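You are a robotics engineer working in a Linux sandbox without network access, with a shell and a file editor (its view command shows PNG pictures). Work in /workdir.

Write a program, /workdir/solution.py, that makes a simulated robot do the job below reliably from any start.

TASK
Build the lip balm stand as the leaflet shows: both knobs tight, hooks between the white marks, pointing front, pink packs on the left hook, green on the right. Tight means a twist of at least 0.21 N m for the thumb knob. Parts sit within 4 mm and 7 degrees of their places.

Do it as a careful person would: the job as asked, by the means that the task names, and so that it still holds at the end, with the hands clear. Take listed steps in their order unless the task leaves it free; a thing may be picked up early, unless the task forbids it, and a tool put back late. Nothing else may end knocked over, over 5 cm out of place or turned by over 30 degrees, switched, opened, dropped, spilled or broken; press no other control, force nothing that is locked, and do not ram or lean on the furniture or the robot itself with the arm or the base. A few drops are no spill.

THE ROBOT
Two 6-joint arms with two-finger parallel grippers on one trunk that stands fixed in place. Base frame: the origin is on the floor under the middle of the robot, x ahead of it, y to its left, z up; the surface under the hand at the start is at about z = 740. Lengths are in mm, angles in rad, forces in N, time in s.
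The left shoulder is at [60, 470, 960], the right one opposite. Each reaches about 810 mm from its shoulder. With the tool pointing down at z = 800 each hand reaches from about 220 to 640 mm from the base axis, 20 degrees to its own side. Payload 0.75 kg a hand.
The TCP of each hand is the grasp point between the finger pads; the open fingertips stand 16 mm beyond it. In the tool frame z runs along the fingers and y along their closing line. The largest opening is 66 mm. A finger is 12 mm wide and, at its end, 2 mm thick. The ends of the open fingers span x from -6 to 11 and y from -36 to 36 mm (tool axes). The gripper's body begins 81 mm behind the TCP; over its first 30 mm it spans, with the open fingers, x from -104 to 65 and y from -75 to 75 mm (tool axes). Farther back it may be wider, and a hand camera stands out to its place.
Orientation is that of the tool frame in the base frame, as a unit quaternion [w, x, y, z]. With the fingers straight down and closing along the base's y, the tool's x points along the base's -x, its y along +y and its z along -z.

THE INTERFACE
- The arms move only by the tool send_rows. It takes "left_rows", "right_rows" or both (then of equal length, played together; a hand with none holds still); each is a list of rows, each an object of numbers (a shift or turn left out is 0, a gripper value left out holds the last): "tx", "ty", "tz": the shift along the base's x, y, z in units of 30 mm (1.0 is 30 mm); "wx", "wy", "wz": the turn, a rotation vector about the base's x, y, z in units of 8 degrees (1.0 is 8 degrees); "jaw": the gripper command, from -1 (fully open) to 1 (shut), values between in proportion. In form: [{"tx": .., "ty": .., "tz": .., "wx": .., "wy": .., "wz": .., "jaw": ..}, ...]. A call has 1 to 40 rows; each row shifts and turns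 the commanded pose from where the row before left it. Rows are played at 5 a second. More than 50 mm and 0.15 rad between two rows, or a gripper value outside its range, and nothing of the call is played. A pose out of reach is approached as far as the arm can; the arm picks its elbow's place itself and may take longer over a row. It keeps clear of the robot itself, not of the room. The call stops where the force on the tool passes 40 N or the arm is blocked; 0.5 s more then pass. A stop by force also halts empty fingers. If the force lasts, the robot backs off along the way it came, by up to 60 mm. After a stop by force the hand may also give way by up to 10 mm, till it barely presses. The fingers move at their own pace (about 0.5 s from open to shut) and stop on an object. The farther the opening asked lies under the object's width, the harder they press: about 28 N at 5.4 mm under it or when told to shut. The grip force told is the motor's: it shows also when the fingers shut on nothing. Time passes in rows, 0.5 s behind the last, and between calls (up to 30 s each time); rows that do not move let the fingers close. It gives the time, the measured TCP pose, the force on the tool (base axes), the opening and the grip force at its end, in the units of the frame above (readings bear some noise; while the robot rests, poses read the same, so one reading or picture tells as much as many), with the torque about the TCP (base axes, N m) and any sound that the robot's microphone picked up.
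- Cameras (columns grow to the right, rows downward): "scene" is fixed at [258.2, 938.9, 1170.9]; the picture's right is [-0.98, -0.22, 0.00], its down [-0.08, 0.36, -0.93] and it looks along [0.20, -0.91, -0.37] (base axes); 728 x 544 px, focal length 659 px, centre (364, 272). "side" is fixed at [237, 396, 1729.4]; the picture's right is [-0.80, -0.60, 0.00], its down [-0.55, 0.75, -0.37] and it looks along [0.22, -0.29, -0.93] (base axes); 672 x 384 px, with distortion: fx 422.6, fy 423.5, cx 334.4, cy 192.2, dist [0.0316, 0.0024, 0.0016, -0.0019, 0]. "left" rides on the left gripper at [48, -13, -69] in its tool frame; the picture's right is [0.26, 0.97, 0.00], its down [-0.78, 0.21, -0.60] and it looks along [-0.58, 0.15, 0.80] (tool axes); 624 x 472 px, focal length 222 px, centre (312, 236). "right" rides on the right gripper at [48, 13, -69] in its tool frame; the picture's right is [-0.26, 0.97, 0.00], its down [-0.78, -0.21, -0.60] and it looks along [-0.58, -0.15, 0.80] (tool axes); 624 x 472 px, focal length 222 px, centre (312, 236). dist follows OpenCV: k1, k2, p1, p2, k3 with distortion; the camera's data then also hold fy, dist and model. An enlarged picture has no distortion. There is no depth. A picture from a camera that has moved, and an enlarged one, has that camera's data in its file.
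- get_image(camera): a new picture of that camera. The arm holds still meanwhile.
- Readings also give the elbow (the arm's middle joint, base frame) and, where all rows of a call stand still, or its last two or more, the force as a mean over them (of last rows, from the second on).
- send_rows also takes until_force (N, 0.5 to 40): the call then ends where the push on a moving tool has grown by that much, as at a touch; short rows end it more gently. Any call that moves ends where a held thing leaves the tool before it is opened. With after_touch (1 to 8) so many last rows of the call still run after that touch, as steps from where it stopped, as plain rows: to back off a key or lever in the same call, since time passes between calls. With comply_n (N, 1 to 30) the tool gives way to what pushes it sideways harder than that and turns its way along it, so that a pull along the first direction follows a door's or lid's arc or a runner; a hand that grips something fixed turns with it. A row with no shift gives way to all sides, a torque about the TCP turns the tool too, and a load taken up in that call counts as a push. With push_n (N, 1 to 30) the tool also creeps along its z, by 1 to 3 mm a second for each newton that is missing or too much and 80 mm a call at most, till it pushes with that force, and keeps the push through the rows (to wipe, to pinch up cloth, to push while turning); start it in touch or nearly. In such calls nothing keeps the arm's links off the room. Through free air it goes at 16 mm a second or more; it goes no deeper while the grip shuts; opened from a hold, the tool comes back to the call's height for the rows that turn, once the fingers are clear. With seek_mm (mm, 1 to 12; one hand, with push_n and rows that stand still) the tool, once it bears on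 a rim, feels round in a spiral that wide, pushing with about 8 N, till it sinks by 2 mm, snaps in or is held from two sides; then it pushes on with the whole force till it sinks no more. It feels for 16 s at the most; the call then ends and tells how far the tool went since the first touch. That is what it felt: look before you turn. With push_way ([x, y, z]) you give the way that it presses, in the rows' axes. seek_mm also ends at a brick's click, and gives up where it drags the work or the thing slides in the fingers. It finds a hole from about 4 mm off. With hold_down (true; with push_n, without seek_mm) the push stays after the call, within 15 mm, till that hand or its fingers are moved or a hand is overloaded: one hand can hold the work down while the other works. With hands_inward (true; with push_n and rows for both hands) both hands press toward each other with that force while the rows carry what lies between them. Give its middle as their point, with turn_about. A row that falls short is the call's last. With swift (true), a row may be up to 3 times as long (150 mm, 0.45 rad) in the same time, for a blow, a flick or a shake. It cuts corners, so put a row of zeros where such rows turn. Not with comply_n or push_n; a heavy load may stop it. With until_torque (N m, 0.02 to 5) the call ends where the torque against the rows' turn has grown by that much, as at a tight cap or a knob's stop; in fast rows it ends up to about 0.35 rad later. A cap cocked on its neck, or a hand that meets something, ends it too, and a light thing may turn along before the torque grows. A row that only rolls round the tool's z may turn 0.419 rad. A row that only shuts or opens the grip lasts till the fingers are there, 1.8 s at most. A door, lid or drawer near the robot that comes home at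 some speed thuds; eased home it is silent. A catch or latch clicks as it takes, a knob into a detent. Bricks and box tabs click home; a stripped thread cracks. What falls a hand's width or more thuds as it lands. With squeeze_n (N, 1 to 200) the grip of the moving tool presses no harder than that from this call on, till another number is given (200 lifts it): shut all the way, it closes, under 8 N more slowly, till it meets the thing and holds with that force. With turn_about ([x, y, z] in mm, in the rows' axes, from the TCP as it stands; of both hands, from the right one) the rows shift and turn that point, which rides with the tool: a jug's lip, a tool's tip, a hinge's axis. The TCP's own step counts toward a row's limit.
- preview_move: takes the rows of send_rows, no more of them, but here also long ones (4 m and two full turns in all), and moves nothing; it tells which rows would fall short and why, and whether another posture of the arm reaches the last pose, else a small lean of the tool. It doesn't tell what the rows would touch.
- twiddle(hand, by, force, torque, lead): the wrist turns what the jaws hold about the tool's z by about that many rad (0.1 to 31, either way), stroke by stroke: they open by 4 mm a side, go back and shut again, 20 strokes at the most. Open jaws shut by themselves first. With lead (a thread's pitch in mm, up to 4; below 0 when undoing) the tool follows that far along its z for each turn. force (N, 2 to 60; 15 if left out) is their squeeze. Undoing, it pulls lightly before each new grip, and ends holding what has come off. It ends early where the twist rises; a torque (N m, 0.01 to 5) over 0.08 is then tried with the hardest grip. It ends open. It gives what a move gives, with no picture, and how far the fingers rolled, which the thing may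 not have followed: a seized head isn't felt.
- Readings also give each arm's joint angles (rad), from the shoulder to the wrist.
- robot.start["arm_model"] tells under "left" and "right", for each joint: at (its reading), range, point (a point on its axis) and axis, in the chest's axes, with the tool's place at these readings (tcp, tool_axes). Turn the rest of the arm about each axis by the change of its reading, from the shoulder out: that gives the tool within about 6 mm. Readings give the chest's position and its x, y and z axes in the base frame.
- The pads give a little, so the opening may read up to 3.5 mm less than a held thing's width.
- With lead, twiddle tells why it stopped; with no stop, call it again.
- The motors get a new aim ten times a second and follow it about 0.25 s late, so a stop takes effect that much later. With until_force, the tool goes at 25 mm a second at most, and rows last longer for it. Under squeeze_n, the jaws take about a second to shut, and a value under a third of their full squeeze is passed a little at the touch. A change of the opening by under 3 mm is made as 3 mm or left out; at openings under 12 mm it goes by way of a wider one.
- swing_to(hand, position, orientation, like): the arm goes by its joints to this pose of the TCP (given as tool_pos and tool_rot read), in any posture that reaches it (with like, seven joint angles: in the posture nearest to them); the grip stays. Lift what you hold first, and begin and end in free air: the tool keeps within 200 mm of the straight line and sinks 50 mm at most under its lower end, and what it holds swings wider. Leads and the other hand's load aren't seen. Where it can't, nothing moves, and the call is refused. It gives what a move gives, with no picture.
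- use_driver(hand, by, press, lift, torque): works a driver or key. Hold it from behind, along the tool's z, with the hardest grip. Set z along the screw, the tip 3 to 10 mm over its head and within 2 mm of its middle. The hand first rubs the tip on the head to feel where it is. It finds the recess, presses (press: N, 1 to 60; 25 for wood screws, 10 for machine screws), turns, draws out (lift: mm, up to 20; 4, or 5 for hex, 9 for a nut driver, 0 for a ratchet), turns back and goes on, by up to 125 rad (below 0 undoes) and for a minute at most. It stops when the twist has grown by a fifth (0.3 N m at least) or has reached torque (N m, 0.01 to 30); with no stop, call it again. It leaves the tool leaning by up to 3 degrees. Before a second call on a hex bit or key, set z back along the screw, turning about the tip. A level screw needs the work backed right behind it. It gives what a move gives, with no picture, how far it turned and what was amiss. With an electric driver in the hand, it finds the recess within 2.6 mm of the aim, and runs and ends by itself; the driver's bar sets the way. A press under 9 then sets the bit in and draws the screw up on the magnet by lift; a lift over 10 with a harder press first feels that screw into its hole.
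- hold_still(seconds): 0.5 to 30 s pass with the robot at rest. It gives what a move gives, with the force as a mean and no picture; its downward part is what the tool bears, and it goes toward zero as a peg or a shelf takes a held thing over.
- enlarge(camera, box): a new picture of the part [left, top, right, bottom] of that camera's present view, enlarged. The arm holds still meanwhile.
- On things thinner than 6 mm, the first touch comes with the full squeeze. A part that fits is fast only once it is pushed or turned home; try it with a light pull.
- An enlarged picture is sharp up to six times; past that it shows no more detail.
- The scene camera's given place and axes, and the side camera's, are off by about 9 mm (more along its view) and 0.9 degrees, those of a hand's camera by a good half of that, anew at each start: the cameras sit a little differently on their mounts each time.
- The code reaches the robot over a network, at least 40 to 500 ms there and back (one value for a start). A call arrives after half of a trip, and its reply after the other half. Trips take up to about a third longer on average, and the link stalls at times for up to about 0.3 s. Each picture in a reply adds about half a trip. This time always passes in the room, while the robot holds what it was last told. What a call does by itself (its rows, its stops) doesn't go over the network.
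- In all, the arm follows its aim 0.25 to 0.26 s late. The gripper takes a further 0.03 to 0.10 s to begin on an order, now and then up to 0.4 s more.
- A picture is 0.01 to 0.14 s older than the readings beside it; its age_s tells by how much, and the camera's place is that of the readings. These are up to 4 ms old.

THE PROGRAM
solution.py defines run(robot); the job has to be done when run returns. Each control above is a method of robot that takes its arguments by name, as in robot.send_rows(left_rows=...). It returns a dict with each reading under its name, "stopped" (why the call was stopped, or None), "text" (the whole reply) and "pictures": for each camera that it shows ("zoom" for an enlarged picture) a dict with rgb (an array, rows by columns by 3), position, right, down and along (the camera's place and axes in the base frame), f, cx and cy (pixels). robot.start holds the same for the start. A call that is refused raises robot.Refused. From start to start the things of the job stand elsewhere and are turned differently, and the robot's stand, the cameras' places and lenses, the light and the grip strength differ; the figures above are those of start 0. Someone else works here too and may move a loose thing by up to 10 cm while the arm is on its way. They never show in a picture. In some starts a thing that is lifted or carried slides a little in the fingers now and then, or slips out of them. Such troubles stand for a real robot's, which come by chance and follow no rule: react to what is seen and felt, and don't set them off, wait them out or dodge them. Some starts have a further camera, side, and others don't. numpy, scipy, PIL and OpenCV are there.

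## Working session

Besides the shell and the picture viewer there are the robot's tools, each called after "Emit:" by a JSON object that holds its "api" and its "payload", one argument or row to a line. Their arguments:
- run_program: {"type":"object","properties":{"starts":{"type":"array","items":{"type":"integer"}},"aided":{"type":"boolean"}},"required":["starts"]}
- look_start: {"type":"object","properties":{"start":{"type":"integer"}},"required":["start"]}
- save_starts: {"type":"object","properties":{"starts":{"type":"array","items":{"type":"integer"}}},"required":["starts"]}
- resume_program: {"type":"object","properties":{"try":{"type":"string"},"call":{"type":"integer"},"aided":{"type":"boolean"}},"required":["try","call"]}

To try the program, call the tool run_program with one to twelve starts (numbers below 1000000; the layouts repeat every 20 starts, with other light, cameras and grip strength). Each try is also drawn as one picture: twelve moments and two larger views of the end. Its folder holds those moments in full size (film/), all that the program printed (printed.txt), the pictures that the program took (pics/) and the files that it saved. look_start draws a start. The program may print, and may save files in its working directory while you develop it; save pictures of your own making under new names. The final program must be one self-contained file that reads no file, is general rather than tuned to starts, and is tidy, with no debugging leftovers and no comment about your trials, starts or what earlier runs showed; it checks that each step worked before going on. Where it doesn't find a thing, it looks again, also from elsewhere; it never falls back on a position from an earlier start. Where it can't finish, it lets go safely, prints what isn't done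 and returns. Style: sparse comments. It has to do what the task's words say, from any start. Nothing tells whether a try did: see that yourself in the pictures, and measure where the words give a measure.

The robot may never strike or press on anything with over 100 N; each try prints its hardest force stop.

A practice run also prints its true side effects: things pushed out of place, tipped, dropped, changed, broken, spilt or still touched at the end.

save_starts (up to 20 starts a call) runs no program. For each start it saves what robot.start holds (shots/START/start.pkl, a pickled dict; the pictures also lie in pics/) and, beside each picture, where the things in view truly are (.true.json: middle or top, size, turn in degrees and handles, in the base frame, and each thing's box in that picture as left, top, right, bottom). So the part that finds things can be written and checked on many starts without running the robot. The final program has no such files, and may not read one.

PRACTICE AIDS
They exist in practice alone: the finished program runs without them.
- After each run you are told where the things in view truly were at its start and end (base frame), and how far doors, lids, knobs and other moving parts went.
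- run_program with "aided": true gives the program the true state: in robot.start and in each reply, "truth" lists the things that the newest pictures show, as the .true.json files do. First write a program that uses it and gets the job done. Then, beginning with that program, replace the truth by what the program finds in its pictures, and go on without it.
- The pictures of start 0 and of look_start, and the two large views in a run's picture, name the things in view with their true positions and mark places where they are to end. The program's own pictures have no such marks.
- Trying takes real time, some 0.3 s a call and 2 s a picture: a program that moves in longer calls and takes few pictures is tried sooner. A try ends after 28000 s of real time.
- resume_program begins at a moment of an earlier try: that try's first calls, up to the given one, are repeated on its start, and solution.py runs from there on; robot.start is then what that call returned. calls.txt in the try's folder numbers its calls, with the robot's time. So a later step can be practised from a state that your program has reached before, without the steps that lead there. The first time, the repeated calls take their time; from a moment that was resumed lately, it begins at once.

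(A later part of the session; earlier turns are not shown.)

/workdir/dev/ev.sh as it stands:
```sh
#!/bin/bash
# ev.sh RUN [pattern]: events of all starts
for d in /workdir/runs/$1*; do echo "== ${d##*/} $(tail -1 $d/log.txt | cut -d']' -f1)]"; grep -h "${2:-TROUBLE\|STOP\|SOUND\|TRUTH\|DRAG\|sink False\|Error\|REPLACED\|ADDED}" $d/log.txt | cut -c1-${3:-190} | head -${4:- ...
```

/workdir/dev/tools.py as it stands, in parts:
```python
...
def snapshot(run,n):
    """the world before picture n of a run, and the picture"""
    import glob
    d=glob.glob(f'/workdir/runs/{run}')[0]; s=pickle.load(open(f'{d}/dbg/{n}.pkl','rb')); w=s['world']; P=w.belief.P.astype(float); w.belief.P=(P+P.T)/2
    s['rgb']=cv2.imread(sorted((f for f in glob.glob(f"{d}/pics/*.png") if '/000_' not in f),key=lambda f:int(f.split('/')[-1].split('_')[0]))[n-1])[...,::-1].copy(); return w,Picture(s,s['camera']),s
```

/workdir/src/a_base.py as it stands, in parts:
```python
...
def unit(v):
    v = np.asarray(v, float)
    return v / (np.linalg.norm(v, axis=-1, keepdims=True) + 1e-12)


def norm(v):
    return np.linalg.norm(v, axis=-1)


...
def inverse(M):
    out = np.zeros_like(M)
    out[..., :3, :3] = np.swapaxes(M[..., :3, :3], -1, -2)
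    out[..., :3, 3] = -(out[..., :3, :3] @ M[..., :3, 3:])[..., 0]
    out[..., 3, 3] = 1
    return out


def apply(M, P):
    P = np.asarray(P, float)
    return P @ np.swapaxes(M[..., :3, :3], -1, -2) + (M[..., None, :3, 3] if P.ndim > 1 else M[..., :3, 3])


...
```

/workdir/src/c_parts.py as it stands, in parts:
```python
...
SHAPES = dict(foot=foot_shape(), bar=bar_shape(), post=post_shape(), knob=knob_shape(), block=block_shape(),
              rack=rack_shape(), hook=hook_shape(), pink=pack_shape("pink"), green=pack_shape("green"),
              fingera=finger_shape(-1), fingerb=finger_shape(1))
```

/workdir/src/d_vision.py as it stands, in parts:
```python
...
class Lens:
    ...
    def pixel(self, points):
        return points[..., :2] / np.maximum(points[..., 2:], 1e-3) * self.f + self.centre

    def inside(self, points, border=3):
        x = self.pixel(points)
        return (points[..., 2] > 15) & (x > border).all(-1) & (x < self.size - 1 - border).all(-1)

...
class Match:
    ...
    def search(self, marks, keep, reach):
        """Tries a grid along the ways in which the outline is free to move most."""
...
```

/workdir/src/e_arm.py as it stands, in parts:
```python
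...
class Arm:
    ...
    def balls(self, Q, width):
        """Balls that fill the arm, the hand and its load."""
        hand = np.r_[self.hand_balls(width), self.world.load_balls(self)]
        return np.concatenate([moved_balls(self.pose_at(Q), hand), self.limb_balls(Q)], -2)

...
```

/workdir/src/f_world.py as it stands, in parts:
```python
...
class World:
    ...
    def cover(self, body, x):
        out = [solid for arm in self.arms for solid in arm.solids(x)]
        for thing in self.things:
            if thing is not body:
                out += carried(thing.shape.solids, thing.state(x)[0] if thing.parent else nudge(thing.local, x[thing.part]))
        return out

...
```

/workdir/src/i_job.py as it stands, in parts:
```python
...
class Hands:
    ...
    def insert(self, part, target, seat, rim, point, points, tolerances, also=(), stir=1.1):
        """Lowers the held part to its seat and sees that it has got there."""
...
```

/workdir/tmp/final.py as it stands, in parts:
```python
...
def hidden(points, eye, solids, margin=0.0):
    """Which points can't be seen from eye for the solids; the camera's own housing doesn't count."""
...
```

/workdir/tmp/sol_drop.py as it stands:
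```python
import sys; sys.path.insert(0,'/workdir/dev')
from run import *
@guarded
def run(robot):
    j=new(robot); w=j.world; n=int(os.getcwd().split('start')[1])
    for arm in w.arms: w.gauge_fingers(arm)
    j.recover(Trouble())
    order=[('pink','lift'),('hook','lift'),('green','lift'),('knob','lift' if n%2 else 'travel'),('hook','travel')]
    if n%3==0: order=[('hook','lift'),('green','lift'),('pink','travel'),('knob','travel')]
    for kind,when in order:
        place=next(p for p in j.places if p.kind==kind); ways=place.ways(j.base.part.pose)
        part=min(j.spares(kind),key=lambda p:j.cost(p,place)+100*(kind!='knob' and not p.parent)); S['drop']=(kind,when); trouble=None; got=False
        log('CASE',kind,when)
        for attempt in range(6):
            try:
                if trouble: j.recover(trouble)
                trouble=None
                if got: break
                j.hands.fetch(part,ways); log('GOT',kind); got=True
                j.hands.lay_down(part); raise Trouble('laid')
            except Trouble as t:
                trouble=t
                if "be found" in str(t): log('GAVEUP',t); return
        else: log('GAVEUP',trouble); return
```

Emit:
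{"api": "run_program", "payload": {
  "starts": [0,1,2,3,5,6,7,9],
  "aided": true
}}

```text
start 0: the program ran to its end; ended at 758 s after 432 calls; force stops 0; side effects: wj knob0 is still touched; wj knob0 does not stay where it was left; picture: runs/039_start0/film.png
truly, at the start (base frame, mm): stand foot middle [512.0, 185.0, 764.0], turned 170.0 degrees; square post middle [547.0, 328.0, 748.0], turned -93.0 degrees; square post middle [543.0, 402.0, 748.0], turned -101.0 degrees; cross bar middle [342.0, 163.0, 750.0], turned -91.0 degrees; display hook middle [572.0, -56.0, 787.0], turned -83.0 degrees; lip balm pack middle [375.0, -80.0, 801.0], turned -83.0 degrees; lip balm pack middle [449.0, -156.0, 801.0], turned -83.0 degrees; display hook middle [582.0, -140.0, 787.0], turned -83.0 degrees; lip balm pack middle [385.0, -163.0, 801.0], turned -83.0 degrees; lip balm pack middle [439.0, -72.0, 801.0], turned -83.0 degrees; thumb knob middle [313.0, 332.0, 750.0], turned 64.0 degrees; thumb knob middle [355.0, 405.0, 750.0], turned 56.0 degrees; lotion pump middle [398.0, 484.0, 815.0], turned 0.0 degrees; lotion pump middle [473.0, 484.0, 815.0], turned 0.0 degrees; lotion pump middle [548.0, 484.0, 815.0], turned 0.0 degrees; pump rack middle [473.0, 490.0, 785.0], turned -90.0 degrees
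truly, at the end (base frame, mm): stand foot middle [512.0, 185.0, 764.0], turned 170.0 degrees; square post middle [547.0, 330.0, 748.0], turned -92.0 degrees; square post middle [543.0, 402.0, 748.0], turned -101.0 degrees; cross bar middle [342.0, 163.0, 750.0], turned -91.0 degrees; display hook middle [581.0, -54.0, 787.0], turned -82.0 degrees; lip balm pack middle [387.0, -83.0, 801.0], turned -82.0 degrees; lip balm pack middle [438.0, 6.0, 749.0], turned 76.0 degrees; display hook middle [466.0, 62.0, 748.0], turned -5.0 degrees; lip balm pack middle [493.0, 83.0, 756.0], turned 179.0 degrees; lip balm pack middle [451.0, -73.0, 801.0], turned -82.0 degrees; thumb knob middle [602.0, 137.0, 1020.0], turned 178.0 degrees; thumb knob middle [355.0, 405.0, 750.0], turned 56.0 degrees; stand leaflet middle [777.0, 250.0, 873.0], turned -90.0 degrees; parts block middle [511.0, -106.0, 768.0], turned -82.0 degrees; lotion pump middle [548.0, 484.0, 815.0], turned 0.0 degrees; lotion pump middle [473.0, 484.0, 815.0], turned 0.0 degrees

start 1: the program ran to its end; ended at 1056 s after 569 calls; force stops 0; side effects: none; picture: runs/039_start1/film.png
truly, at the start (base frame, mm): stand foot middle [520.0, 158.0, 764.0], turned 9.0 degrees; square post middle [517.0, 313.0, 748.0], turned -86.0 degrees; square post middle [512.0, 410.0, 748.0], turned -80.0 degrees; cross bar middle [357.0, 138.0, 750.0], turned -89.0 degrees; display hook middle [528.0, -57.0, 787.0], turned -71.0 degrees; lip balm pack middle [340.0, -123.0, 801.0], turned -71.0 degrees; lip balm pack middle [430.0, -181.0, 801.0], turned -71.0 degrees; display hook middle [556.0, -137.0, 787.0], turned -71.0 degrees; lip balm pack middle [368.0, -203.0, 801.0], turned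 -71.0 degrees; lip balm pack middle [402.0, -102.0, 801.0], turned -71.0 degrees; thumb knob middle [332.0, 334.0, 750.0], turned 84.0 degrees; thumb knob middle [322.0, 393.0, 750.0], turned 113.0 degrees; parts block middle [469.0, -123.0, 768.0], turned -71.0 degrees; lotion pump middle [398.0, 484.0, 815.0], turned 0.0 degrees; lotion pump middle [473.0, 484.0, 815.0], turned 0.0 degrees; lotion pump middle [548.0, 484.0, 815.0], turned 0.0 degrees
truly, at the end (base frame, mm): stand foot middle [520.0, 158.0, 764.0], turned 9.0 degrees; square post middle [517.0, 313.0, 748.0], turned -86.0 degrees; square post middle [512.0, 410.0, 748.0], turned -80.0 degrees; cross bar middle [357.0, 138.0, 750.0], turned -89.0 degrees; display hook middle [494.0, 111.0, 758.0], turned 74.0 degrees; lip balm pack middle [470.0, 13.0, 753.0], turned 2.0 degrees; lip balm pack middle [423.0, -190.0, 801.0], turned -69.0 degrees; display hook middle [537.0, 27.0, 754.0], turned 180.0 degrees; lip balm pack middle [363.0, -213.0, 801.0], turned -69.0 degrees; lip balm pack middle [454.0, 246.0, 750.0], turned -74.0 degrees; thumb knob middle [413.0, -9.0, 750.0], turned 57.0 degrees; thumb knob middle [322.0, 393.0, 750.0], turned 113.0 degrees; parts block middle [460.0, -131.0, 768.0], turned -69.0 degrees; lotion pump middle [473.0, 484.0, 815.0], turned 0.0 degrees; lotion pump middle [548.0, 484.0, 815.0], turned 0.0 degrees; lotion pump middle [398.0, 484.0, 815.0], turned 0.0 degrees

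start 2: the program ran to its end; ended at 245 s after 141 calls; force stops 0; side effects: none; picture: runs/039_start2/film.png
truly, at the start (base frame, mm): stand foot middle [543.0, 202.0, 764.0], turned -96.0 degrees; square post middle [525.0, 368.0, 748.0], turned -92.0 degrees; square post middle [518.0, 431.0, 748.0], turned -100.0 degrees; cross bar middle [375.0, 187.0, 750.0], turned 62.0 degrees; display hook middle [552.0, -26.0, 787.0], turned -98.0 degrees; lip balm pack middle [355.0, 2.0, 801.0], turned -98.0 degrees; lip balm pack middle [407.0, -90.0, 801.0], turned -98.0 degrees; display hook middle [540.0, -109.0, 787.0], turned -98.0 degrees; lip balm pack middle [343.0, -81.0, 801.0], turned -98.0 degrees; lip balm pack middle [419.0, -7.0, 801.0], turned -98.0 degrees; thumb knob middle [307.0, 337.0, 750.0], turned -135.0 degrees; thumb knob middle [372.0, 366.0, 750.0], turned 81.0 degrees; parts block middle [470.0, -57.0, 768.0], turned -98.0 degrees; lotion pump middle [398.0, 534.0, 815.0], turned 0.0 degrees; lotion pump middle [473.0, 534.0, 815.0], turned 0.0 degrees; lotion pump middle [548.0, 534.0, 815.0], turned 0.0 degrees
truly, at the end (base frame, mm): stand foot middle [543.0, 202.0, 764.0], turned -96.0 degrees; square post middle [525.0, 368.0, 748.0], turned -92.0 degrees; square post middle [518.0, 431.0, 748.0], turned -100.0 degrees; cross bar middle [375.0, 187.0, 750.0], turned 62.0 degrees; display hook middle [552.0, -26.0, 787.0], turned -98.0 degrees; lip balm pack middle [389.0, -6.0, 802.0], turned -98.0 degrees; lip balm pack middle [407.0, -90.0, 801.0], turned -98.0 degrees; display hook middle [540.0, -109.0, 787.0], turned -98.0 degrees; lip balm pack middle [343.0, -81.0, 801.0], turned -98.0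 degrees; lip balm pack middle [422.0, -7.0, 801.0], turned -98.0 degrees; thumb knob middle [307.0, 337.0, 750.0], turned -135.0 degrees; thumb knob middle [372.0, 366.0, 750.0], turned 81.0 degrees; lotion pump middle [548.0, 534.0, 815.0], turned 0.0 degrees; lotion pump middle [473.0, 534.0, 815.0], turned 0.0 degrees; stand leaflet middle [755.0, 261.0, 873.0], turned -89.0 degrees; lotion pump middle [398.0, 534.0, 815.0], turned 0.0 degrees

start 3: the program ran to its end; ended at 290 s after 154 calls; force stops 0; side effects: none; picture: runs/039_start3/film.png
truly, at the start (base frame, mm): stand foot middle [468.0, 99.0, 764.0], turned -86.0 degrees; square post middle [470.0, 267.0, 748.0], turned -87.0 degrees; square post middle [431.0, 354.0, 748.0], turned -77.0 degrees; cross bar middle [295.0, 93.0, 750.0], turned -72.0 degrees; display hook middle [543.0, -118.0, 787.0], turned -89.0 degrees; lip balm pack middle [344.0, -121.0, 801.0], turned -89.0 degrees; lip balm pack middle [410.0, -204.0, 801.0], turned -89.0 degrees; display hook middle [544.0, -202.0, 787.0], turned -89.0 degrees; lip balm pack middle [346.0, -205.0, 801.0], turned -89.0 degrees; lip balm pack middle [409.0, -120.0, 801.0], turned -89.0 degrees; thumb knob middle [317.0, 244.0, 750.0], turned -8.0 degrees; thumb knob middle [269.0, 395.0, 750.0], turned 10.0 degrees; lotion pump middle [348.0, 434.0, 815.0], turned 0.0 degrees; lotion pump middle [423.0, 434.0, 815.0], turned 0.0 degrees; lotion pump middle [498.0, 434.0, 815.0], turned 0.0 degrees; pump rack middle [423.0, 440.0, 785.0], turned -90.0 degrees
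truly, at the end (base frame, mm): stand foot middle [468.0, 99.0, 764.0], turned -86.0 degrees; square post middle [470.0, 267.0, 748.0], turned -87.0 degrees; square post middle [431.0, 354.0, 748.0], turned -77.0 degrees; cross bar middle [295.0, 93.0, 750.0], turned -72.0 degrees; display hook middle [542.0, -117.0, 787.0], turned -88.0 degrees; lip balm pack middle [344.0, -123.0, 801.0], turned -88.0 degrees; lip balm pack middle [411.0, -205.0, 801.0], turned -88.0 degrees; display hook middle [540.0, -186.0, 782.0], turned -172.0 degrees; lip balm pack middle [346.0, -207.0, 801.0], turned -88.0 degrees; lip balm pack middle [408.0, -121.0, 801.0], turned -88.0 degrees; thumb knob middle [317.0, 244.0, 750.0], turned -8.0 degrees; thumb knob middle [269.0, 395.0, 750.0], turned 10.0 degrees; lotion pump middle [423.0, 434.0, 815.0], turned 0.0 degrees; lotion pump middle [498.0, 434.0, 815.0], turned 0.0 degrees; lotion pump middle [348.0, 434.0, 815.0], turned 0.0 degrees; pump rack middle [423.0, 440.0, 785.0], turned -90.0 degrees

start 5: the program ran to its end; ended at 281 s after 155 calls; force stops 0; side effects: none; picture: runs/039_start5/film.png
truly, at the start (base frame, mm): stand foot middle [539.0, 146.0, 764.0], turned -94.0 degrees; square post middle [520.0, 315.0, 748.0], turned -90.0 degrees; square post middle [498.0, 400.0, 748.0], turned -84.0 degrees; cross bar middle [359.0, 164.0, 750.0], turned -121.0 degrees; display hook middle [601.0, -86.0, 787.0], turned -106.0 degrees; lip balm pack middle [410.0, -32.0, 801.0], turned -106.0 degrees; lip balm pack middle [449.0, -131.0, 801.0], turned -106.0 degrees; display hook middle [578.0, -167.0, 787.0], turned -106.0 degrees; lip balm pack middle [387.0, -113.0, 801.0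], turned -106.0 degrees; lip balm pack middle [472.0, -50.0, 801.0], turned -106.0 degrees; thumb knob middle [346.0, 316.0, 750.0], turned -61.0 degrees; thumb knob middle [345.0, 410.0, 750.0], turned 153.0 degrees; lotion pump middle [398.0, 484.0, 815.0], turned 0.0 degrees; lotion pump middle [473.0, 484.0, 815.0], turned 0.0 degrees; lotion pump middle [548.0, 484.0, 815.0], turned 0.0 degrees; pump rack middle [473.0, 490.0, 785.0], turned -90.0 degrees
truly, at the end (base frame, mm): stand foot middle [539.0, 146.0, 764.0], turned -94.0 degrees; square post middle [520.0, 315.0, 748.0], turned -90.0 degrees; square post middle [498.0, 400.0, 748.0], turned -84.0 degrees; cross bar middle [359.0, 164.0, 750.0], turned -121.0 degrees; display hook middle [601.0, -86.0, 787.0], turned -106.0 degrees; lip balm pack middle [443.0, -42.0, 802.0], turned -106.0 degrees; lip balm pack middle [449.0, -131.0, 801.0], turned -106.0 degrees; display hook middle [578.0, -167.0, 787.0], turned -106.0 degrees; lip balm pack middle [387.0, -113.0, 801.0], turned -106.0 degrees; lip balm pack middle [474.0, -50.0, 801.0], turned -106.0 degrees; thumb knob middle [346.0, 316.0, 750.0], turned -61.0 degrees; thumb knob middle [345.0, 410.0, 750.0], turned 153.0 degrees; lotion pump middle [398.0, 484.0, 815.0], turned 0.0 degrees; lotion pump middle [473.0, 484.0, 815.0], turned 0.0 degrees; lotion pump middle [548.0, 484.0, 815.0], turned 0.0 degrees; pump rack middle [473.0, 490.0, 785.0], turned -90.0 degrees

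start 6: the program ran to its end; ended at 285 s after 161 calls; force stops 0; side effects: none; picture: runs/039_start6/film.png
truly, at the start (base frame, mm): stand foot middle [482.0, 104.0, 764.0], turned -105.0 degrees; square post middle [452.0, 276.0, 748.0], turned -94.0 degrees; square post middle [461.0, 353.0, 748.0], turned -103.0 degrees; cross bar middle [281.0, 53.0, 750.0], turned -86.0 degrees; display hook middle [564.0, -97.0, 787.0], turned -77.0 degrees; lip balm pack middle [370.0, -141.0, 801.0], turned -77.0 degrees; lip balm pack middle [452.0, -208.0, 801.0], turned -77.0 degrees; display hook middle [583.0, -178.0, 787.0], turned -77.0 degrees; lip balm pack middle [389.0, -223.0, 801.0], turned -77.0 degrees; lip balm pack middle [433.0, -126.0, 801.0], turned -77.0 degrees; thumb knob middle [298.0, 279.0, 750.0], turned 96.0 degrees; thumb knob middle [306.0, 341.0, 750.0], turned 94.0 degrees; parts block middle [498.0, -155.0, 768.0], turned -77.0 degrees; lotion pump middle [348.0, 434.0, 815.0], turned 0.0 degrees; lotion pump middle [423.0, 434.0, 815.0], turned 0.0 degrees; lotion pump middle [498.0, 434.0, 815.0], turned 0.0 degrees
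truly, at the end (base frame, mm): stand foot middle [482.0, 104.0, 764.0], turned -105.0 degrees; square post middle [452.0, 276.0, 748.0], turned -94.0 degrees; square post middle [461.0, 353.0, 748.0], turned -103.0 degrees; cross bar middle [281.0, 53.0, 750.0], turned -86.0 degrees; display hook middle [561.0, -96.0, 787.0], turned -74.0 degrees; lip balm pack middle [371.0, -150.0, 801.0], turned -74.0 degrees; lip balm pack middle [456.0, -213.0, 801.0], turned -74.0 degrees; display hook middle [583.0, -175.0, 778.0], turned -88.0 degrees; lip balm pack middle [394.0, -231.0, 801.0], turned -74.0 degrees; lip balm pack middle [433.0, -132.0, 801.0], turned -74.0 degrees; thumb knob middle [298.0, 279.0, 750.0], turned 96.0 degrees; thumb knob middle [306.0, 341.0, 750.0], turned 94.0 degrees; stand leaflet middle [706.0, 178.0, 873.0], turned -90.0 degrees; lotion pump middle [498.0, 434.0, 815.0], turned 0.0 degrees; lotion pump middle [423.0, 434.0, 815.0], turned 0.0 degrees; pump rack middle [423.0, 440.0, 785.0], turned -90.0 degrees

start 7: the program ran to its end; ended at 271 s after 158 calls; force stops 0; side effects: none; picture: runs/039_start7/film.png
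truly, at the start (base frame, mm): stand foot middle [548.0, 169.0, 764.0], turned -92.0 degrees; square post middle [520.0, 315.0, 748.0], turned -90.0 degrees; square post middle [495.0, 390.0, 748.0], turned -96.0 degrees; cross bar middle [350.0, 153.0, 750.0], turned -58.0 degrees; display hook middle [556.0, -22.0, 787.0], turned -94.0 degrees; lip balm pack middle [358.0, -10.0, 801.0], turned -94.0 degrees; lip balm pack middle [418.0, -98.0, 801.0], turned -94.0 degrees; display hook middle [551.0, -106.0, 787.0], turned -94.0 degrees; lip balm pack middle [353.0, -94.0, 801.0], turned -94.0 degrees; lip balm pack middle [423.0, -14.0, 801.0], turned -94.0 degrees; thumb knob middle [337.0, 292.0, 750.0], turned 111.0 degrees; thumb knob middle [317.0, 417.0, 750.0], turned 104.0 degrees; lotion pump middle [398.0, 484.0, 815.0], turned 0.0 degrees; lotion pump middle [473.0, 484.0, 815.0], turned 0.0 degrees; lotion pump middle [548.0, 484.0, 815.0], turned 0.0 degrees; pump rack middle [473.0, 490.0, 785.0], turned -90.0 degrees
truly, at the end (base frame, mm): stand foot middle [548.0, 169.0, 764.0], turned -92.0 degrees; square post middle [520.0, 315.0, 748.0], turned -90.0 degrees; square post middle [495.0, 390.0, 748.0], turned -96.0 degrees; cross bar middle [350.0, 153.0, 750.0], turned -58.0 degrees; display hook middle [556.0, -22.0, 787.0], turned -94.0 degrees; lip balm pack middle [358.0, -41.0, 806.0], turned -98.0 degrees; lip balm pack middle [418.0, -98.0, 801.0], turned -94.0 degrees; display hook middle [551.0, -106.0, 787.0], turned -94.0 degrees; lip balm pack middle [352.0, -94.0, 801.0], turned -94.0 degrees; lip balm pack middle [423.0, -14.0, 801.0], turned -94.0 degrees; thumb knob middle [337.0, 292.0, 750.0], turned 111.0 degrees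; thumb knob middle [317.0, 417.0, 750.0], turned 104.0 degrees; lotion pump middle [548.0, 484.0, 815.0], turned 0.0 degrees; lotion pump middle [473.0, 484.0, 815.0], turned 0.0 degrees; lotion pump middle [398.0, 484.0, 815.0], turned 0.0 degrees; teal t-shirt middle [475.0, -479.0, 763.0], its own corners (two of the hem, then the upper outer ends) [[398.0, -528.0, 742.0], [484.0, -559.0, 755.0], [557.0, -543.0, 751.0], [407.0, -396.0, 741.0]], the middle of its top edge [586.0, -473.0, 754.0], 24% lying open

start 9: the program ran to its end; ended at 211 s after 115 calls; force stops 0; side effects: wj hook1 is still touched; picture: runs/039_start9/film.png
truly, at the start (base frame, mm): stand foot middle [479.0, 202.0, 764.0], turned 123.0 degrees; square post middle [525.0, 377.0, 748.0], turned -90.0 degrees; square post middle [488.0, 416.0, 748.0], turned -92.0 degrees; cross bar middle [296.0, 205.0, 750.0], turned 84.0 degrees; display hook middle [508.0, -20.0, 787.0], turned -85.0 degrees; lip balm pack middle [310.0, -35.0, 801.0], turned -85.0 degrees; lip balm pack middle [381.0, -114.0, 801.0], turned -85.0 degrees; display hook middle [515.0, -103.0, 787.0], turned -85.0 degrees; lip balm pack middle [317.0, -119.0, 801.0], turned -85.0 degrees; lip balm pack middle [375.0, -30.0, 801.0], turned -85.0 degrees; thumb knob middle [318.0, 379.0, 750.0], turned 107.0 degrees; thumb knob middle [310.0, 469.0, 750.0], turned 10.0 degrees; parts block middle [435.0, -67.0, 768.0], turned -85.0 degrees; lotion pump middle [398.0, 534.0, 815.0], turned 0.0 degrees; lotion pump middle [473.0, 534.0, 815.0], turned 0.0 degrees; lotion pump middle [548.0, 534.0, 815.0], turned 0.0 degrees
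truly, at the end (base frame, mm): stand foot middle [479.0, 202.0, 764.0], turned 123.0 degrees; square post middle [525.0, 377.0, 748.0], turned -90.0 degrees; square post middle [488.0, 416.0, 748.0], turned -92.0 degrees; cross bar middle [296.0, 205.0, 750.0], turned 84.0 degrees; display hook middle [511.0, -18.0, 787.0], turned -85.0 degrees; lip balm pack middle [314.0, -35.0, 801.0], turned -85.0 degrees; lip balm pack middle [385.0, -113.0, 801.0], turned -85.0 degrees; display hook middle [513.0, -105.0, 820.0], turned -86.0 degrees; lip balm pack middle [321.0, -119.0, 801.0], turned -85.0 degrees; lip balm pack middle [378.0, -30.0, 801.0], turned -85.0 degrees; thumb knob middle [318.0, 379.0, 750.0], turned 107.0 degrees; thumb knob middle [310.0, 469.0, 750.0], turned 10.0 degrees; parts block middle [438.0, -66.0, 768.0], turned -85.0 degrees; stand leaflet middle [751.0, 306.0, 873.0], turned -90.0 degrees; teal t-shirt middle [475.0, -429.0, 763.0], its own corners (two of the hem, then the upper outer ends) [[398.0, -478.0, 742.0], [484.0, -509.0, 755.0], [557.0, -492.0, 751.0], [407.0, -346.0, 741.0]], the middle of its top edge [586.0, -423.0, 754.0], 24% lying open; lotion pump middle [548.0, 534.0, 815.0], turned 0.0 degrees
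```

```bash
cd /workdir && dev/ev.sh 039 "CASE\|TROUBLE\|GOT\|GAVEUP\|DROP\|Error" 110 26 | sed 's/ t[0-9]* c[0-9]*\]/]/; s/|.*//' | tr '\n' ' ' | sed 's/==/\n==/g'; echo; python3 - <<'E'
import cv2,numpy as np,glob
ims=[]
for s in (2,3,5,6,7,9):
    f=sorted(glob.glob(f'/workdir/runs/039_start{s}/film/*'))[-1]; im=cv2.imread(f); ims.append(cv2.resize(im,(560,420)))
cv2.imwrite('/workdir/tmp/a.png',np.vstack([np.hstack(ims[:3]),np.hstack(ims[3:])]))
E
```

```text
== 039_start0 [432] [67] CASE hook lift [82] DROP hook [ 581. -137.  829.] [85] TROUBLE the hook has slipped out  [93] TROUBLE the hook has shifted  [109] TROUBLE the hook wasn't caught  [152] GOT hook [157] TROUBLE laid  [162] CASE green lift [171] DROP green [ 395. -159.  847.] [174] TROUBLE the green pack has slipped out  [225] GOT green [229] TROUBLE laid  [240] CASE pink travel [258] DROP pink [ 291.  -60. 1092.] [261] TROUBLE the pink pack has slipped out  [336] GOT pink [341] TROUBLE laid  [358] CASE knob travel [370] DROP knob [ 598.  141. 1024.] [373] TROUBLE the thumb knob has slipped out  [431] GOT knob [431] TROUBLE laid  
== 039_start1 [569] [71] CASE pink lift [88] DROP pink [ 336. -122.  841.] [91] TROUBLE the pink pack has slipped out  [101] TROUBLE the pink pack isn't where it should be  [118] TROUBLE the pink pack isn't where it should be  [148] GOT pink [148] TROUBLE laid  [148] CASE hook lift [170] TROUBLE the hook wasn't caught  [199] TROUBLE the hook wasn't caught  [220] DROP hook [522. -67. 825.] [223] TROUBLE the hook has slipped out  [252] TROUBLE the hook wasn't caught  [297] GOT hook [301] TROUBLE laid  [307] CASE green lift [325] DROP green [ 390. -110.  843.] [328] TROUBLE the green pack has slipped out  [346] TROUBLE the green pack isn't where it should be  [402] GOT green [407] TROUBLE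 laid  [408] CASE knob lift [424] DROP knob [330. 335. 795.] [427] TROUBLE the thumb knob has slipped out  [452] GOT knob [457] TROUBLE laid  
== 039_start2 [141] [69] CASE pink lift [84] DROP pink [351.   2. 847.] [87] TROUBLE the pink pack has slipped out  [140] GAVEUP the pink pack can't be found 
== 039_start3 [154] [65] CASE hook lift [76] DROP hook [ 546. -201.  830.] [79] TROUBLE the hook has slipped out  [93] TROUBLE the hook isn't where it should be  [153] GAVEUP the hook can't be found 
== 039_start5 [155] [71] CASE pink lift [90] DROP pink [409. -32. 846.] [93] TROUBLE the pink pack has slipped out  [104] TROUBLE the pink pack isn't where it should be  [154] GAVEUP the pink pack can't be found 
== 039_start6 [161] [77] CASE hook lift [93] DROP hook [ 586. -181.  827.] [96] TROUBLE the hook has slipped out  [160] GAVEUP the hook can't be found 
== 039_start7 [158] [67] CASE pink lift [84] DROP pink [355.  -9. 844.] [87] TROUBLE the pink pack has slipped out  [98] TROUBLE the pink pack isn't where it should be  [106] TROUBLE the pink pack isn't where it should be  [157] GAVEUP the pink pack can't be found 
== 039_start9 [115] [69] CASE hook lift [83] DROP hook [ 514. -111.  828.] [86] TROUBLE the hook has slipped out  [114] TROUBLE no way to handle the hook  [114] TROUBLE no way to handle the hook  [114] TROUBLE no way to handle the hook  [114] TROUBLE no way to handle the hook  [114] GAVEUP no way to handle the hook 
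```

View /workdir/tmp/a.png

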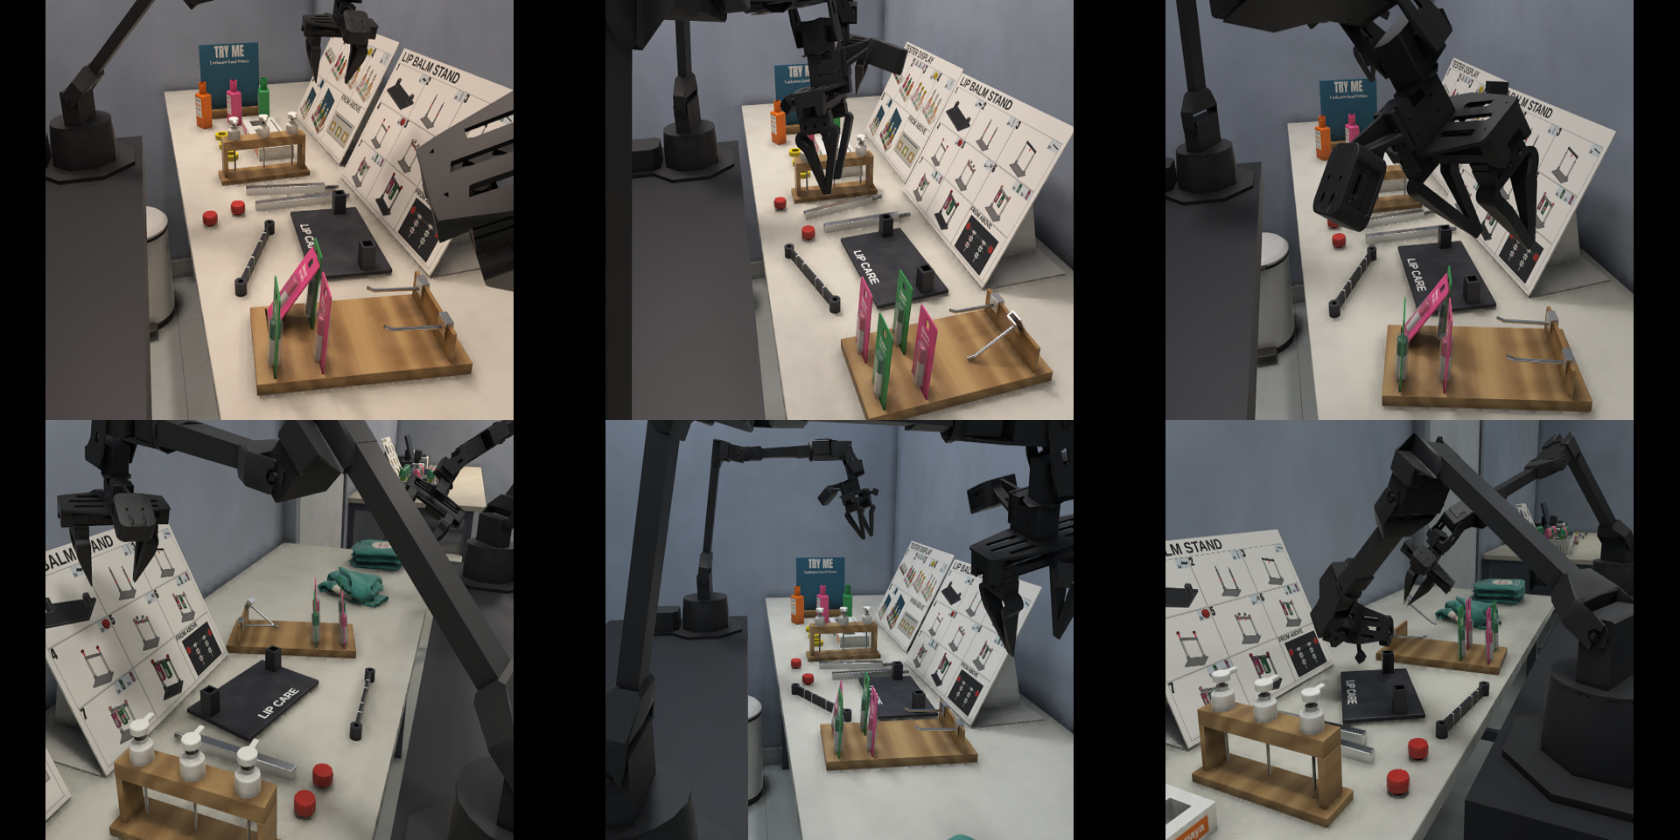

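```bash
cd /workdir
sed -n 1,175p src/d_vision.py
```

```text
from c_parts import *

# ---------------------------------------------------------------- what is believed

OFFSETS = np.array([0.009, 0.007, 0.008, 0.048, 0.04, 0.04])


class Belief:
    """The state of the Kalman filter."""

    def __init__(self):
        self.x, self.P = np.zeros(0), np.zeros((0, 0))

    def grow(self, count):
        n = len(self.x)
        self.x, self.P = np.pad(self.x, (0, count)), np.pad(self.P, (0, count))
        return slice(n, n + count)

    def reset(self, part, covariance):
        self.x[part] = self.P[part] = self.P[:, part] = 0
        self.P[part, part] = covariance

    def fade(self, part, kept, sigmas):
        self.x[part] *= kept
        self.P[part] *= kept
        self.P[:, part] *= kept
        self.P[part, part] += np.diag(sigmas ** 2 * (1 - kept ** 2))


class Body:
    """A thing or a camera whose pose is known, up to a nudge, in its parent's frame."""

    def __init__(self, belief, kind=None):
        self.belief, self.kind, self.shape = belief, kind, SHAPES.get(kind)
        self.part, self.parent, self.local, self.sigmas, self.pivot = belief.grow(6), None, None, None, None

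    def place(self, parent, local, sigmas, pivot=(0, 0, 0)):
        """Sets the pose anew; sigmas are in the parent's axes, about the body's point pivot."""
        self.parent, self.local, self.sigmas, self.pivot = parent, local, np.array(sigmas), pivot
        self.belief.reset(self.part, 0)
        self.loosen(sigmas)

    def loosen(self, sigmas):
        A = lever(-self.local[:3, :3] @ self.pivot)
        self.belief.P[self.part, self.part] += A @ np.diag(np.square(sigmas)) @ A.T

    def tie(self, camera):
        """Makes a place on the table that has been read off a picture share the errors of that camera."""
        (C, J), P = camera.state(self.belief.x), self.belief.P
        ray = self.local[:3, 3] - C[:3, 3]
        A = lever(ray) @ J
        A[:3], A[3:5] = A[:3] - np.outer(ray / ray[2], A[2]), 0
        P[self.part] += A @ P
        P[:, self.part] += P @ A.T

    def state(self, x):
        """The pose and its derivative by the state."""
        above, J = self.parent.state(x) if self.parent else (np.eye(4), np.zeros((6, len(x))))
        M = above @ nudge(self.local, x[self.part])
        J = lever(M[:3, 3] - above[:3, 3]) @ J
        J[:, self.part] += np.kron(np.eye(2), above[:3, :3])
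        return M, J

    @property
    def seat(self):
        return nudge(self.local, self.belief.x[self.part])

    @property
    def pose(self):
        return self.parent.pose @ self.seat if self.parent else self.seat


class Camera(Body):
    def __init__(self, belief, start, name, arm=None):
        super().__init__(belief)
        data, self.name = start["pictures"][name], name
        pose = frame(rotation(turn_of(np.c_[data["right"], data["down"], data["along"]])), data["position"])
        if arm:
            self.place(arm, inverse(arm.pose) @ pose, [4.5] * 3 + [0.006] * 3)
        else:
            self.place(None, pose, [8, 12, 8] + [0.012] * 3)
        self.lens = Lens(self, data["f"], np.array([data["cx"], data["cy"]]) - 0.5, np.array(data["rgb"].shape[1::-1]))

    def distrust(self, share):
        """Takes back some of what has been learnt about where this camera is."""
        if self.parent:
            self.belief.P[self.parent.offsets, self.parent.offsets] += np.diag(np.square(share * OFFSETS))
        else:
            self.loosen(share * self.sigmas)


# ---------------------------------------------------------------- matching outlines in pictures

TONES = {"dark": unit([1, 1, 1]), "red": unit([-2, 1, 1]), "pink": unit([-1, 1.3, -0.3]),
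         "green": unit([1.3, -1, -0.3]), "wood": unit([-1, 0, 1])}


class Lens:
    """How a camera maps points to pixels."""

    def __init__(self, camera, f, centre, size):
        self.camera, self.f, self.centre, self.size = camera, f, centre, size

    def pixel(self, points):
        return points[..., :2] / np.maximum(points[..., 2:], 1e-3) * self.f + self.centre

    def inside(self, points, border=3):
        x = self.pixel(points)
        return (points[..., 2] > 15) & (x > border).all(-1) & (x < self.size - 1 - border).all(-1)

    def ground(self, pixels):
        """Where these pixels' rays meet the table."""
        C = self.camera.pose
        rays = (pixels - self.centre) / self.f @ C[:3, :2].T + C[:3, 2]
        return C[:3, 3] + rays * (C[2, 3] - TABLE) / np.maximum(-rays[..., 2:], 0.05)

    def framing(self, points, margin):
        """The box that holds these points and margin mm round them, and the lens of its enlargement."""
        points = apply(inverse(self.camera.pose), points)
        x, scale = self.pixel(points), self.f / max(points[:, 2].mean(), 30)
        low, high = (np.clip(v, 0, self.size) for v in (x.min(0) - margin * scale, x.max(0) + margin * scale))
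        share = min(1, max(*((high - low) / self.size), 1 / 6, 0.15 * scale))
        half = share * self.size / 2
        low = np.clip((low + high) / 2 - half, 0, self.size - 2 * half)
        return np.r_[low, low + 2 * half].round(), Lens(self.camera, self.f / share, (self.centre - low) / share, self.size)


class Picture(Lens):
    def __init__(self, data, camera):
        self.rgb = data["rgb"]
        super().__init__(camera, data["f"], np.array([data["cx"], data["cy"]]) - 0.5, np.array(self.rgb.shape[1::-1]))
        self.log = np.log(cv2.GaussianBlur(self.rgb.astype(np.float32), (0, 0), 0.7) + 14)
        grey = self.log.mean(2)
        self.grain = float(np.median(np.abs(grey[:, 2:] - grey[:, :-2]))) + 1e-3
        self.maps = {}

    def edge_maps(self, tone, reach):
        if (tone, reach) not in self.maps:
            shrink = 1 if reach < 4 else 2 if reach < 12 else 3
            image = cv2.resize(self.log, None, fx=1 / shrink, fy=1 / shrink, interpolation=cv2.INTER_AREA)
            self.maps[tone, reach] = edge_maps(image, tone, round(reach / shrink), 2 * self.grain / shrink), shrink
        return self.maps[tone, reach]

    def crossings(self, marks, reach, tone):
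        """Places and strengths of the edges that cross each mark's normal within reach pixels."""
        steps, normal = np.arange(-reach - 1, reach + 2), marks.normal
        line = marks.pixel[:, None] + steps[:, None] * normal[:, None]
        total = 0
        for side in (-2.4, -1.2, 0, 1.2, 2.4):
            at = (line + side * normal[:, None, ::-1] * [-1, 1]).astype(np.float32)
            total = total + cv2.remap(self.log, at, None, cv2.INTER_LINEAR, borderMode=cv2.BORDER_REPLICATE)
        slope = (total[:, 2:] - total[:, :-2]) / 5
        size = norm(slope)
        if tone:
            signed, known = slope @ TONES[tone] * marks.polarity[:, None], marks.polarity[:, None] != 0
            if tone == "dark":
                size = np.where(known & (signed <= 0), 0, size)
            else:
                size = np.where(known, np.maximum(signed, 0) * 1.5, size * 0.6)
        a, b, c = size[:, :-2], size[:, 1:-1], size[:, 2:]
        peak = (b > a) & (b >= c) & (b > 1.6 * self.grain + 0.008)
        place = steps[2:-2] + np.clip(0.5 * (a - c) / np.minimum(a - 2 * b + c, -1e-6), -0.5, 0.5)
        # The logarithm draws an edge toward its dark side.
        place = place + (0.5 * (slope ** 3).sum(2) / ((slope ** 2).sum(2) + 1e-6))[:, 1:-1]
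        return place, peak * b / (b + 0.06 + 3 * self.grain)


def edge_maps(image, tone, reach, noise, mask=1):
    """For 16 directions: how clear an edge that faces that way lies within reach pixels."""
    image = cv2.GaussianBlur(image, (0, 0), 0.6)
    gx, gy = cv2.Sobel(image, -1, 1, 0, scale=0.25), cv2.Sobel(image, -1, 0, 1, scale=0.25)
    if tone:
        mix = (TONES[tone] * (1 if tone == "dark" else 2)).astype(np.float32)
        gx, gy = gx @ mix, gy @ mix
    else:
```

```bash
cd /workdir && grep -n "^def \|^class \|    def " src/b_shape.py src/c_parts.py; sed -n '/^def hook_shape/,/^def block/p' src/c_parts.py | head -50; sed -n '/^class Shape/,/def lines/p' src/b_shape.py | head -60
```

```text
src/b_shape.py:8:class Shape:
src/b_shape.py:11:    def __init__(self, tone=None, rough=0.12):
src/b_shape.py:15:    def edge(self, a, b, n1, n2, kind=CREASE, bevel=0.0, weight=1.0, polarity=1, join=False):
src/b_shape.py:20:    def loop(self, points, normal, rim=True, bevel=0.0, weight=1.0, polarity=1):
src/b_shape.py:29:    def hull(self, points):
src/b_shape.py:32:    def block(self, low, high, pose=np.eye(4)):
src/b_shape.py:36:    def box(self, low, high, bevel=0.0, skip=(), weight=1.0, base=1.0, block=True):
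src/b_shape.py:52:    def rod(self, a, b, radius, ends=(1, 1), bevel=0.0, weight=1.0, sides=24):
src/b_shape.py:68:    def finish(self):
src/b_shape.py:80:    def lines(self, eye):
src/b_shape.py:102:def circle(radius, sides=24):
src/b_shape.py:107:def oblong(x, y, corner=0.0):
src/b_shape.py:116:def carried(solids, M):
src/b_shape.py:121:def hidden(points, eye, solids, margin=0.0):
src/c_parts.py:12:def foot_shape():
src/c_parts.py:21:def bar_shape():
src/c_parts.py:37:def post_shape():
src/c_parts.py:44:def knob_shape():
src/c_parts.py:52:def block_shape():
src/c_parts.py:59:def rack_shape():
src/c_parts.py:72:def hook_shape():
src/c_parts.py:82:def pack_shape(tone):
src/c_parts.py:95:def finger_shape(side):
src/c_parts.py:112:def rod_point(depth):
def hook_shape():
    s = Shape()
    s.box([-12, -6.3, 0], [12, 6.3, 2.9], 0.5)
    s.box([-12, -6.3, -19], [12, -3.3, 0], 0.4, skip=(3,))
    s.box([-12, 3.3, -15.8], [12, 6.3, 0], 0.4, skip=(3,))
    s.rod(ROD_ROOT, ROD_KNEE, 2.3, (0, 0), sides=12)
    s.rod(ROD_KNEE, ROD_TIP, 2.3, (0, 1), sides=12)
    return s.finish()


def pack_shape(tone):
    s, upright = Shape(tone), spin(X * np.pi / 2)
    card, hole = apply(upright, oblong(26, 57.5, 3)) + 57.5 * Z, apply(upright, oblong(6.12, 6.27, 3.54)) + HOLE
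    for y in (-1, 1):
        s.loop(card[::-y] + y * 0.9 * Y, y * Y)
        s.loop(hole[::y] + y * 0.9 * Y, y * Y)
    for x0, x1, z0, z1 in [(-25, 25, 1, 94.5), (-25, 25, 107.5, 114.5), (-25, -6.5, 80, 114), (6.5, 25, 80, 114)]:
        s.box([x0, -0.8, z0], [x1, 0.8, z1], weight=0, block=False)
    s.block([-26, -1, 0], [26, 1, 115])
    s.box([-12, -9.5, 15], [12, 9.5, 75], weight=0)
    return s.finish()


def finger_shape(side):
    """One finger with its tip's inner edge at y = 0."""
    s = Shape("dark")
    P = np.array([[8.6, 0, 16], [-1.3, 0, 16], [-1.3, 1.5, 16], [8.6, 1.5, 16],
                  [18.7, 4.9, -35], [-18.8, 4.7, -35], [-18.8, 23.5, -35], [18.7, 24.3, -35]]) * [1, side, 1]
    faces = unit(np.cross(np.roll(P[:4], -1, 0) - P[:4], P[4:] - P[:4]))
    faces *= np.sign((faces * (P[:4] - P.mean(0))).sum(1))[:, None]
    for i in range(4):
        s.edge(P[i], P[(i + 1) % 4], Z, faces[i])
        s.edge(P[i], P[i] + 0.8 * (P[i + 4] - P[i]), faces[i - 1], faces[i])
    s.hull(P)
    root = [[x, y * side, z] for x, z in [(28, -42), (29, -54), (-26, -56), (-20, -78), (21, -78)] for y in (6, 28)]
    s.hull(np.r_[P[4:], root])
    s.block([-6, -1, -35], [6, 1, 16])
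    return s.finish()


def rod_point(depth):
    """The middle of a hook's rod at this distance before the bar."""
    line = np.array([ROD_ROOT, ROD_KNEE, ROD_TIP])
    return np.array([0, -depth, np.interp(depth, -line[:, 1], line[:, 2])])


SHAPES = dict(foot=foot_shape(), bar=bar_shape(), post=post_shape(), knob=knob_shape(), block=block_shape(),
              rack=rack_shape(), hook=hook_shape(), pink=pack_shape("pink"), green=pack_shape("green"),
              fingera=finger_shape(-1), fingerb=finger_shape(1))
class Shape:
    """A rigid thing: edges to match, convex solids that hide them and blocks to keep clear of."""

    def __init__(self, tone=None, rough=0.12):
        self.tone, self.rough = tone, rough
        self.edges, self.solids, self.blocks, self.groups, self.piece = [], [], [], 0, 0

    def edge(self, a, b, n1, n2, kind=CREASE, bevel=0.0, weight=1.0, polarity=1, join=False):
        """A crease lies between faces n1 and n2; a printed line lies on n1 with n2 pointing outward."""
        self.groups += not join
        self.edges.append(np.r_[a, b, n1, n2, kind, bevel, weight, polarity, self.groups, self.piece])

    def loop(self, points, normal, rim=True, bevel=0.0, weight=1.0, polarity=1):
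        """A closed outline, anticlockwise about normal."""
        points, normal = np.asarray(points, float), np.asarray(normal, float)
        for i, (a, b) in enumerate(zip(points, np.roll(points, -1, 0))):
            out = unit(np.cross(b - a, normal))
            inset = bevel * (out + normal)
            join = norm(b - a) < 6 and i % max(1, len(points) // 6) > 0
            self.edge(a - inset, b - inset, normal, out, CREASE if rim else PRINT, bevel, weight, polarity, join)

    def hull(self, points):
        self.solids.append(np.unique(ConvexHull(np.asarray(points, float)).equations.round(4), axis=0))

    def block(self, low, high, pose=np.eye(4)):
        low, high = np.array(low, float), np.array(high, float)
        self.blocks.append((pose @ shift((low + high) / 2), (high - low) / 2))

    def box(self, low, high, bevel=0.0, skip=(), weight=1.0, base=1.0, block=True):
        """skip names the faces (1, 2, 3 for x, y, z, with sign) whose edges don't show."""
        low, high, eye = np.array(low, float), np.array(high, float), np.eye(3)
        self.piece += 1
        for k, si, sj in itertools.product(range(3), (-1, 1), (-1, 1)):
            i, j = (k + 1) % 3, (k + 2) % 3
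            faces = (si * (i + 1), sj * (j + 1))
            if weight and not set(faces) & set(skip):
                a, b = low + bevel, high - bevel
                a[i] = b[i] = b[i] if si > 0 else a[i]
                a[j] = b[j] = b[j] if sj > 0 else a[j]
                self.edge(a, b, si * eye[i], sj * eye[j], CREASE, bevel, weight * (base if -3 in faces else 1))
        self.solids.append(np.r_[np.c_[eye, bevel / 2 - high], np.c_[-eye, low + bevel / 2]])
        if block:
            self.block(low, high)

    def rod(self, a, b, radius, ends=(1, 1), bevel=0.0, weight=1.0, sides=24):
        a, b = np.array(a, float), np.array(b, float)
        pose = facing(b - a, Y if abs(unit(b - a)[0]) > 0.9 else X, a)
        axis, length = pose[:3, 2], norm(b - a)
        self.piece += 1
        for side in (-1, 1):
            self.edge(a + bevel * axis, b - bevel * axis, 0 * X, side * X, ROUND, radius, weight)
        for end, z, sense in zip(ends, (0, length), (-1, 1)):
            if end:
                rim = apply(pose, circle(radius, sides) + z * Z)[::sense]
                self.loop(rim, sense * axis, True, bevel, weight * end)
        normals = unit(circle(1, 12)) @ pose[:3, :3].T
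        caps = [np.r_[axis, bevel / 2 - axis @ b], np.r_[-axis, bevel / 2 + axis @ a]]
        self.solids.append(np.r_[np.c_[normals, bevel * 0.4 - radius * 0.95 - normals @ a], caps])
        self.block([-radius, -radius, 0], [radius, radius, length], pose)
```

```bash
cd /workdir && sed -n 68,79p src/b_shape.py; sed -n 121,133p src/b_shape.py; sed -n 52,58p src/c_parts.py; sed -n '/^class Match/,$p' src/d_vision.py | grep -n "def \|quality\b.*=" ; sed -n '/    def telling/,/^$/p' src/d_vision.py; cd tmp; OMP_NUM_THREADS=1 python3 -c "
import sys; sys.path.insert(0,'/workdir/dev')
from tools import *
for k in ('hook','pink','knob','bar','post'): print(k,len(SHAPES[k].balls),np.unique(SHAPES[k].balls[:,3].round(1)))"
```

```text
    def finish(self):
        self.edges = np.reshape(self.edges, (-1, 18))
        balls = []
        for pose, half in self.blocks:
            r = max(half.min() * 1.15, 2.5)
            steps = [np.linspace(r - h, h - r, int(h / max(0.8 * r, 6)) + 2) if h > 1.3 * r else [0] for h in half]
            balls += [np.r_[apply(pose, p), r] for p in itertools.product(*steps)]
        self.balls = np.array(balls)
        self.corners = np.concatenate([apply(pose, CUBE * half) for pose, half in self.blocks])
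        self.middle = (self.corners.min(0) + self.corners.max(0)) / 2
        return self

def hidden(points, eye, solids, margin=0.0):
    """Which points can't be seen from eye for the solids; the camera's own housing doesn't count."""
    if not len(solids) or not len(points):
        return np.zeros(len(points), bool)
    planes = np.concatenate(solids)
    starts = np.cumsum([0] + [len(s) for s in solids[:-1]])
    rays = eye - points
    slope = rays @ planes[:, :3].T
    slope[np.abs(slope) < 1e-9] = 1e-9
    t = (margin - points @ planes[:, :3].T - planes[:, 3]) / slope
    enter = np.maximum.reduceat(np.where(slope < 0, t, 0), starts, 1)
    leave = np.minimum.reduceat(np.where(slope > 0, t, 1), starts, 1)
    return (np.minimum(leave, 1 - 20 / norm(rays)[:, None]) - np.maximum(enter, 0)).max(1) * norm(rays) > 0.6
def block_shape():
    s = Shape("wood")
    s.box([-75, -150, 0], [75, 150, 16], 1, base=0.3)
    s.box([-70, 117, 16], [70, 123, 55.9], 0.8, skip=(-3,), weight=0.5)
    return s.finish()


4:    def __init__(self, belief, pairs, cover):
12:        self.z, self.quality, self.count, self.marks = np.zeros(self.basis.shape[1]), 0.0, 0, []
14:    def sample(self, z):
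19:    def search(self, marks, keep, reach):
50:    def settle(self, z, radius, rounds):
78:        quality = np.exp(np.average(np.log(np.bincount(pieces, votes * hits) / shares + 0.08), weights=shares)) - 0.08
79:        return dict(z=z, spread=np.linalg.inv(information), quality=quality, marks=marks, count=len(hits))
81:    def run(self, keep=4, reach=3.2):
97:    def x(self):
100:    def apart(self, x):
106:    def telling(self):
110:    def accept(self):
    def telling(self):
        """A few edge points fit something or other if they may move far."""
        return self.count >= 14 + 4 * np.clip(self.apart(self.belief.x) - 1, 0, 20)

hook 47 [2.5 2.6]
pink 71 [ 2.5 10.9]
knob 41 [2.5 3.4 6.3]
bar 50 [ 3.4 11.5]
post 18 [4.3 9.2]
```

```bash
cd /workdir && cat > tmp/faces.py <<'E'
import sys,glob,re,pickle; sys.path.insert(0,'/workdir/dev')
from tools import *
out={0:[],1:[]}
for run in ('037_start29','037_start21','037_start20'):
    pics=sorted({int(m[1]) for l in open(f'/workdir/runs/{run}/log.txt') if (m:=re.search(r'pic(\d+) \w+ x[\d.]+ (pink|green) q0.[789]',l))})
    for n in pics[::3]:
        w,p,s=snapshot(run,n); C=p.camera.pose
        for b in w.all('pink','green'):
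            e=apply(inverse(b.pose),C[:3,3])-[0,0,60]; c=apply(inverse(C)@b.pose,np.array([[-30,0,120],[30,0,120],[30,0,-5],[-30,0,-5.]]))
            if abs(unit(e)[1])>.75 and p.inside(c).all() and norm(np.diff(p.pixel(c),axis=0)).max()>280 and not hidden(apply(b.pose,np.array([[0,0,86.],[0,0,40]])),C[:3,3],w.cover(b,w.belief.x)).any():
                x=p.pixel(c).astype(np.float32); x=x[[1,0,3,2]] if e[1]>0 else x
                out[int(e[1]>0)].append(cv2.warpPerspective(p.rgb[...,::-1],cv2.getPerspectiveTransform(x,np.float32([[0,0],[120,0],[120,250],[0,250]])),(120,250)))
print({k:len(v) for k,v in out.items()})
rows=[np.hstack((v[::max(1,len(v)//8)]+[np.zeros((250,120,3),np.uint8)]*8)[:8]) for v in out.values()]; cv2.imwrite('/workdir/tmp/a.png',np.vstack(rows))
E
OMP_NUM_THREADS=1 python3 tmp/faces.py
```

```text
{0: 8, 1: 2}
```

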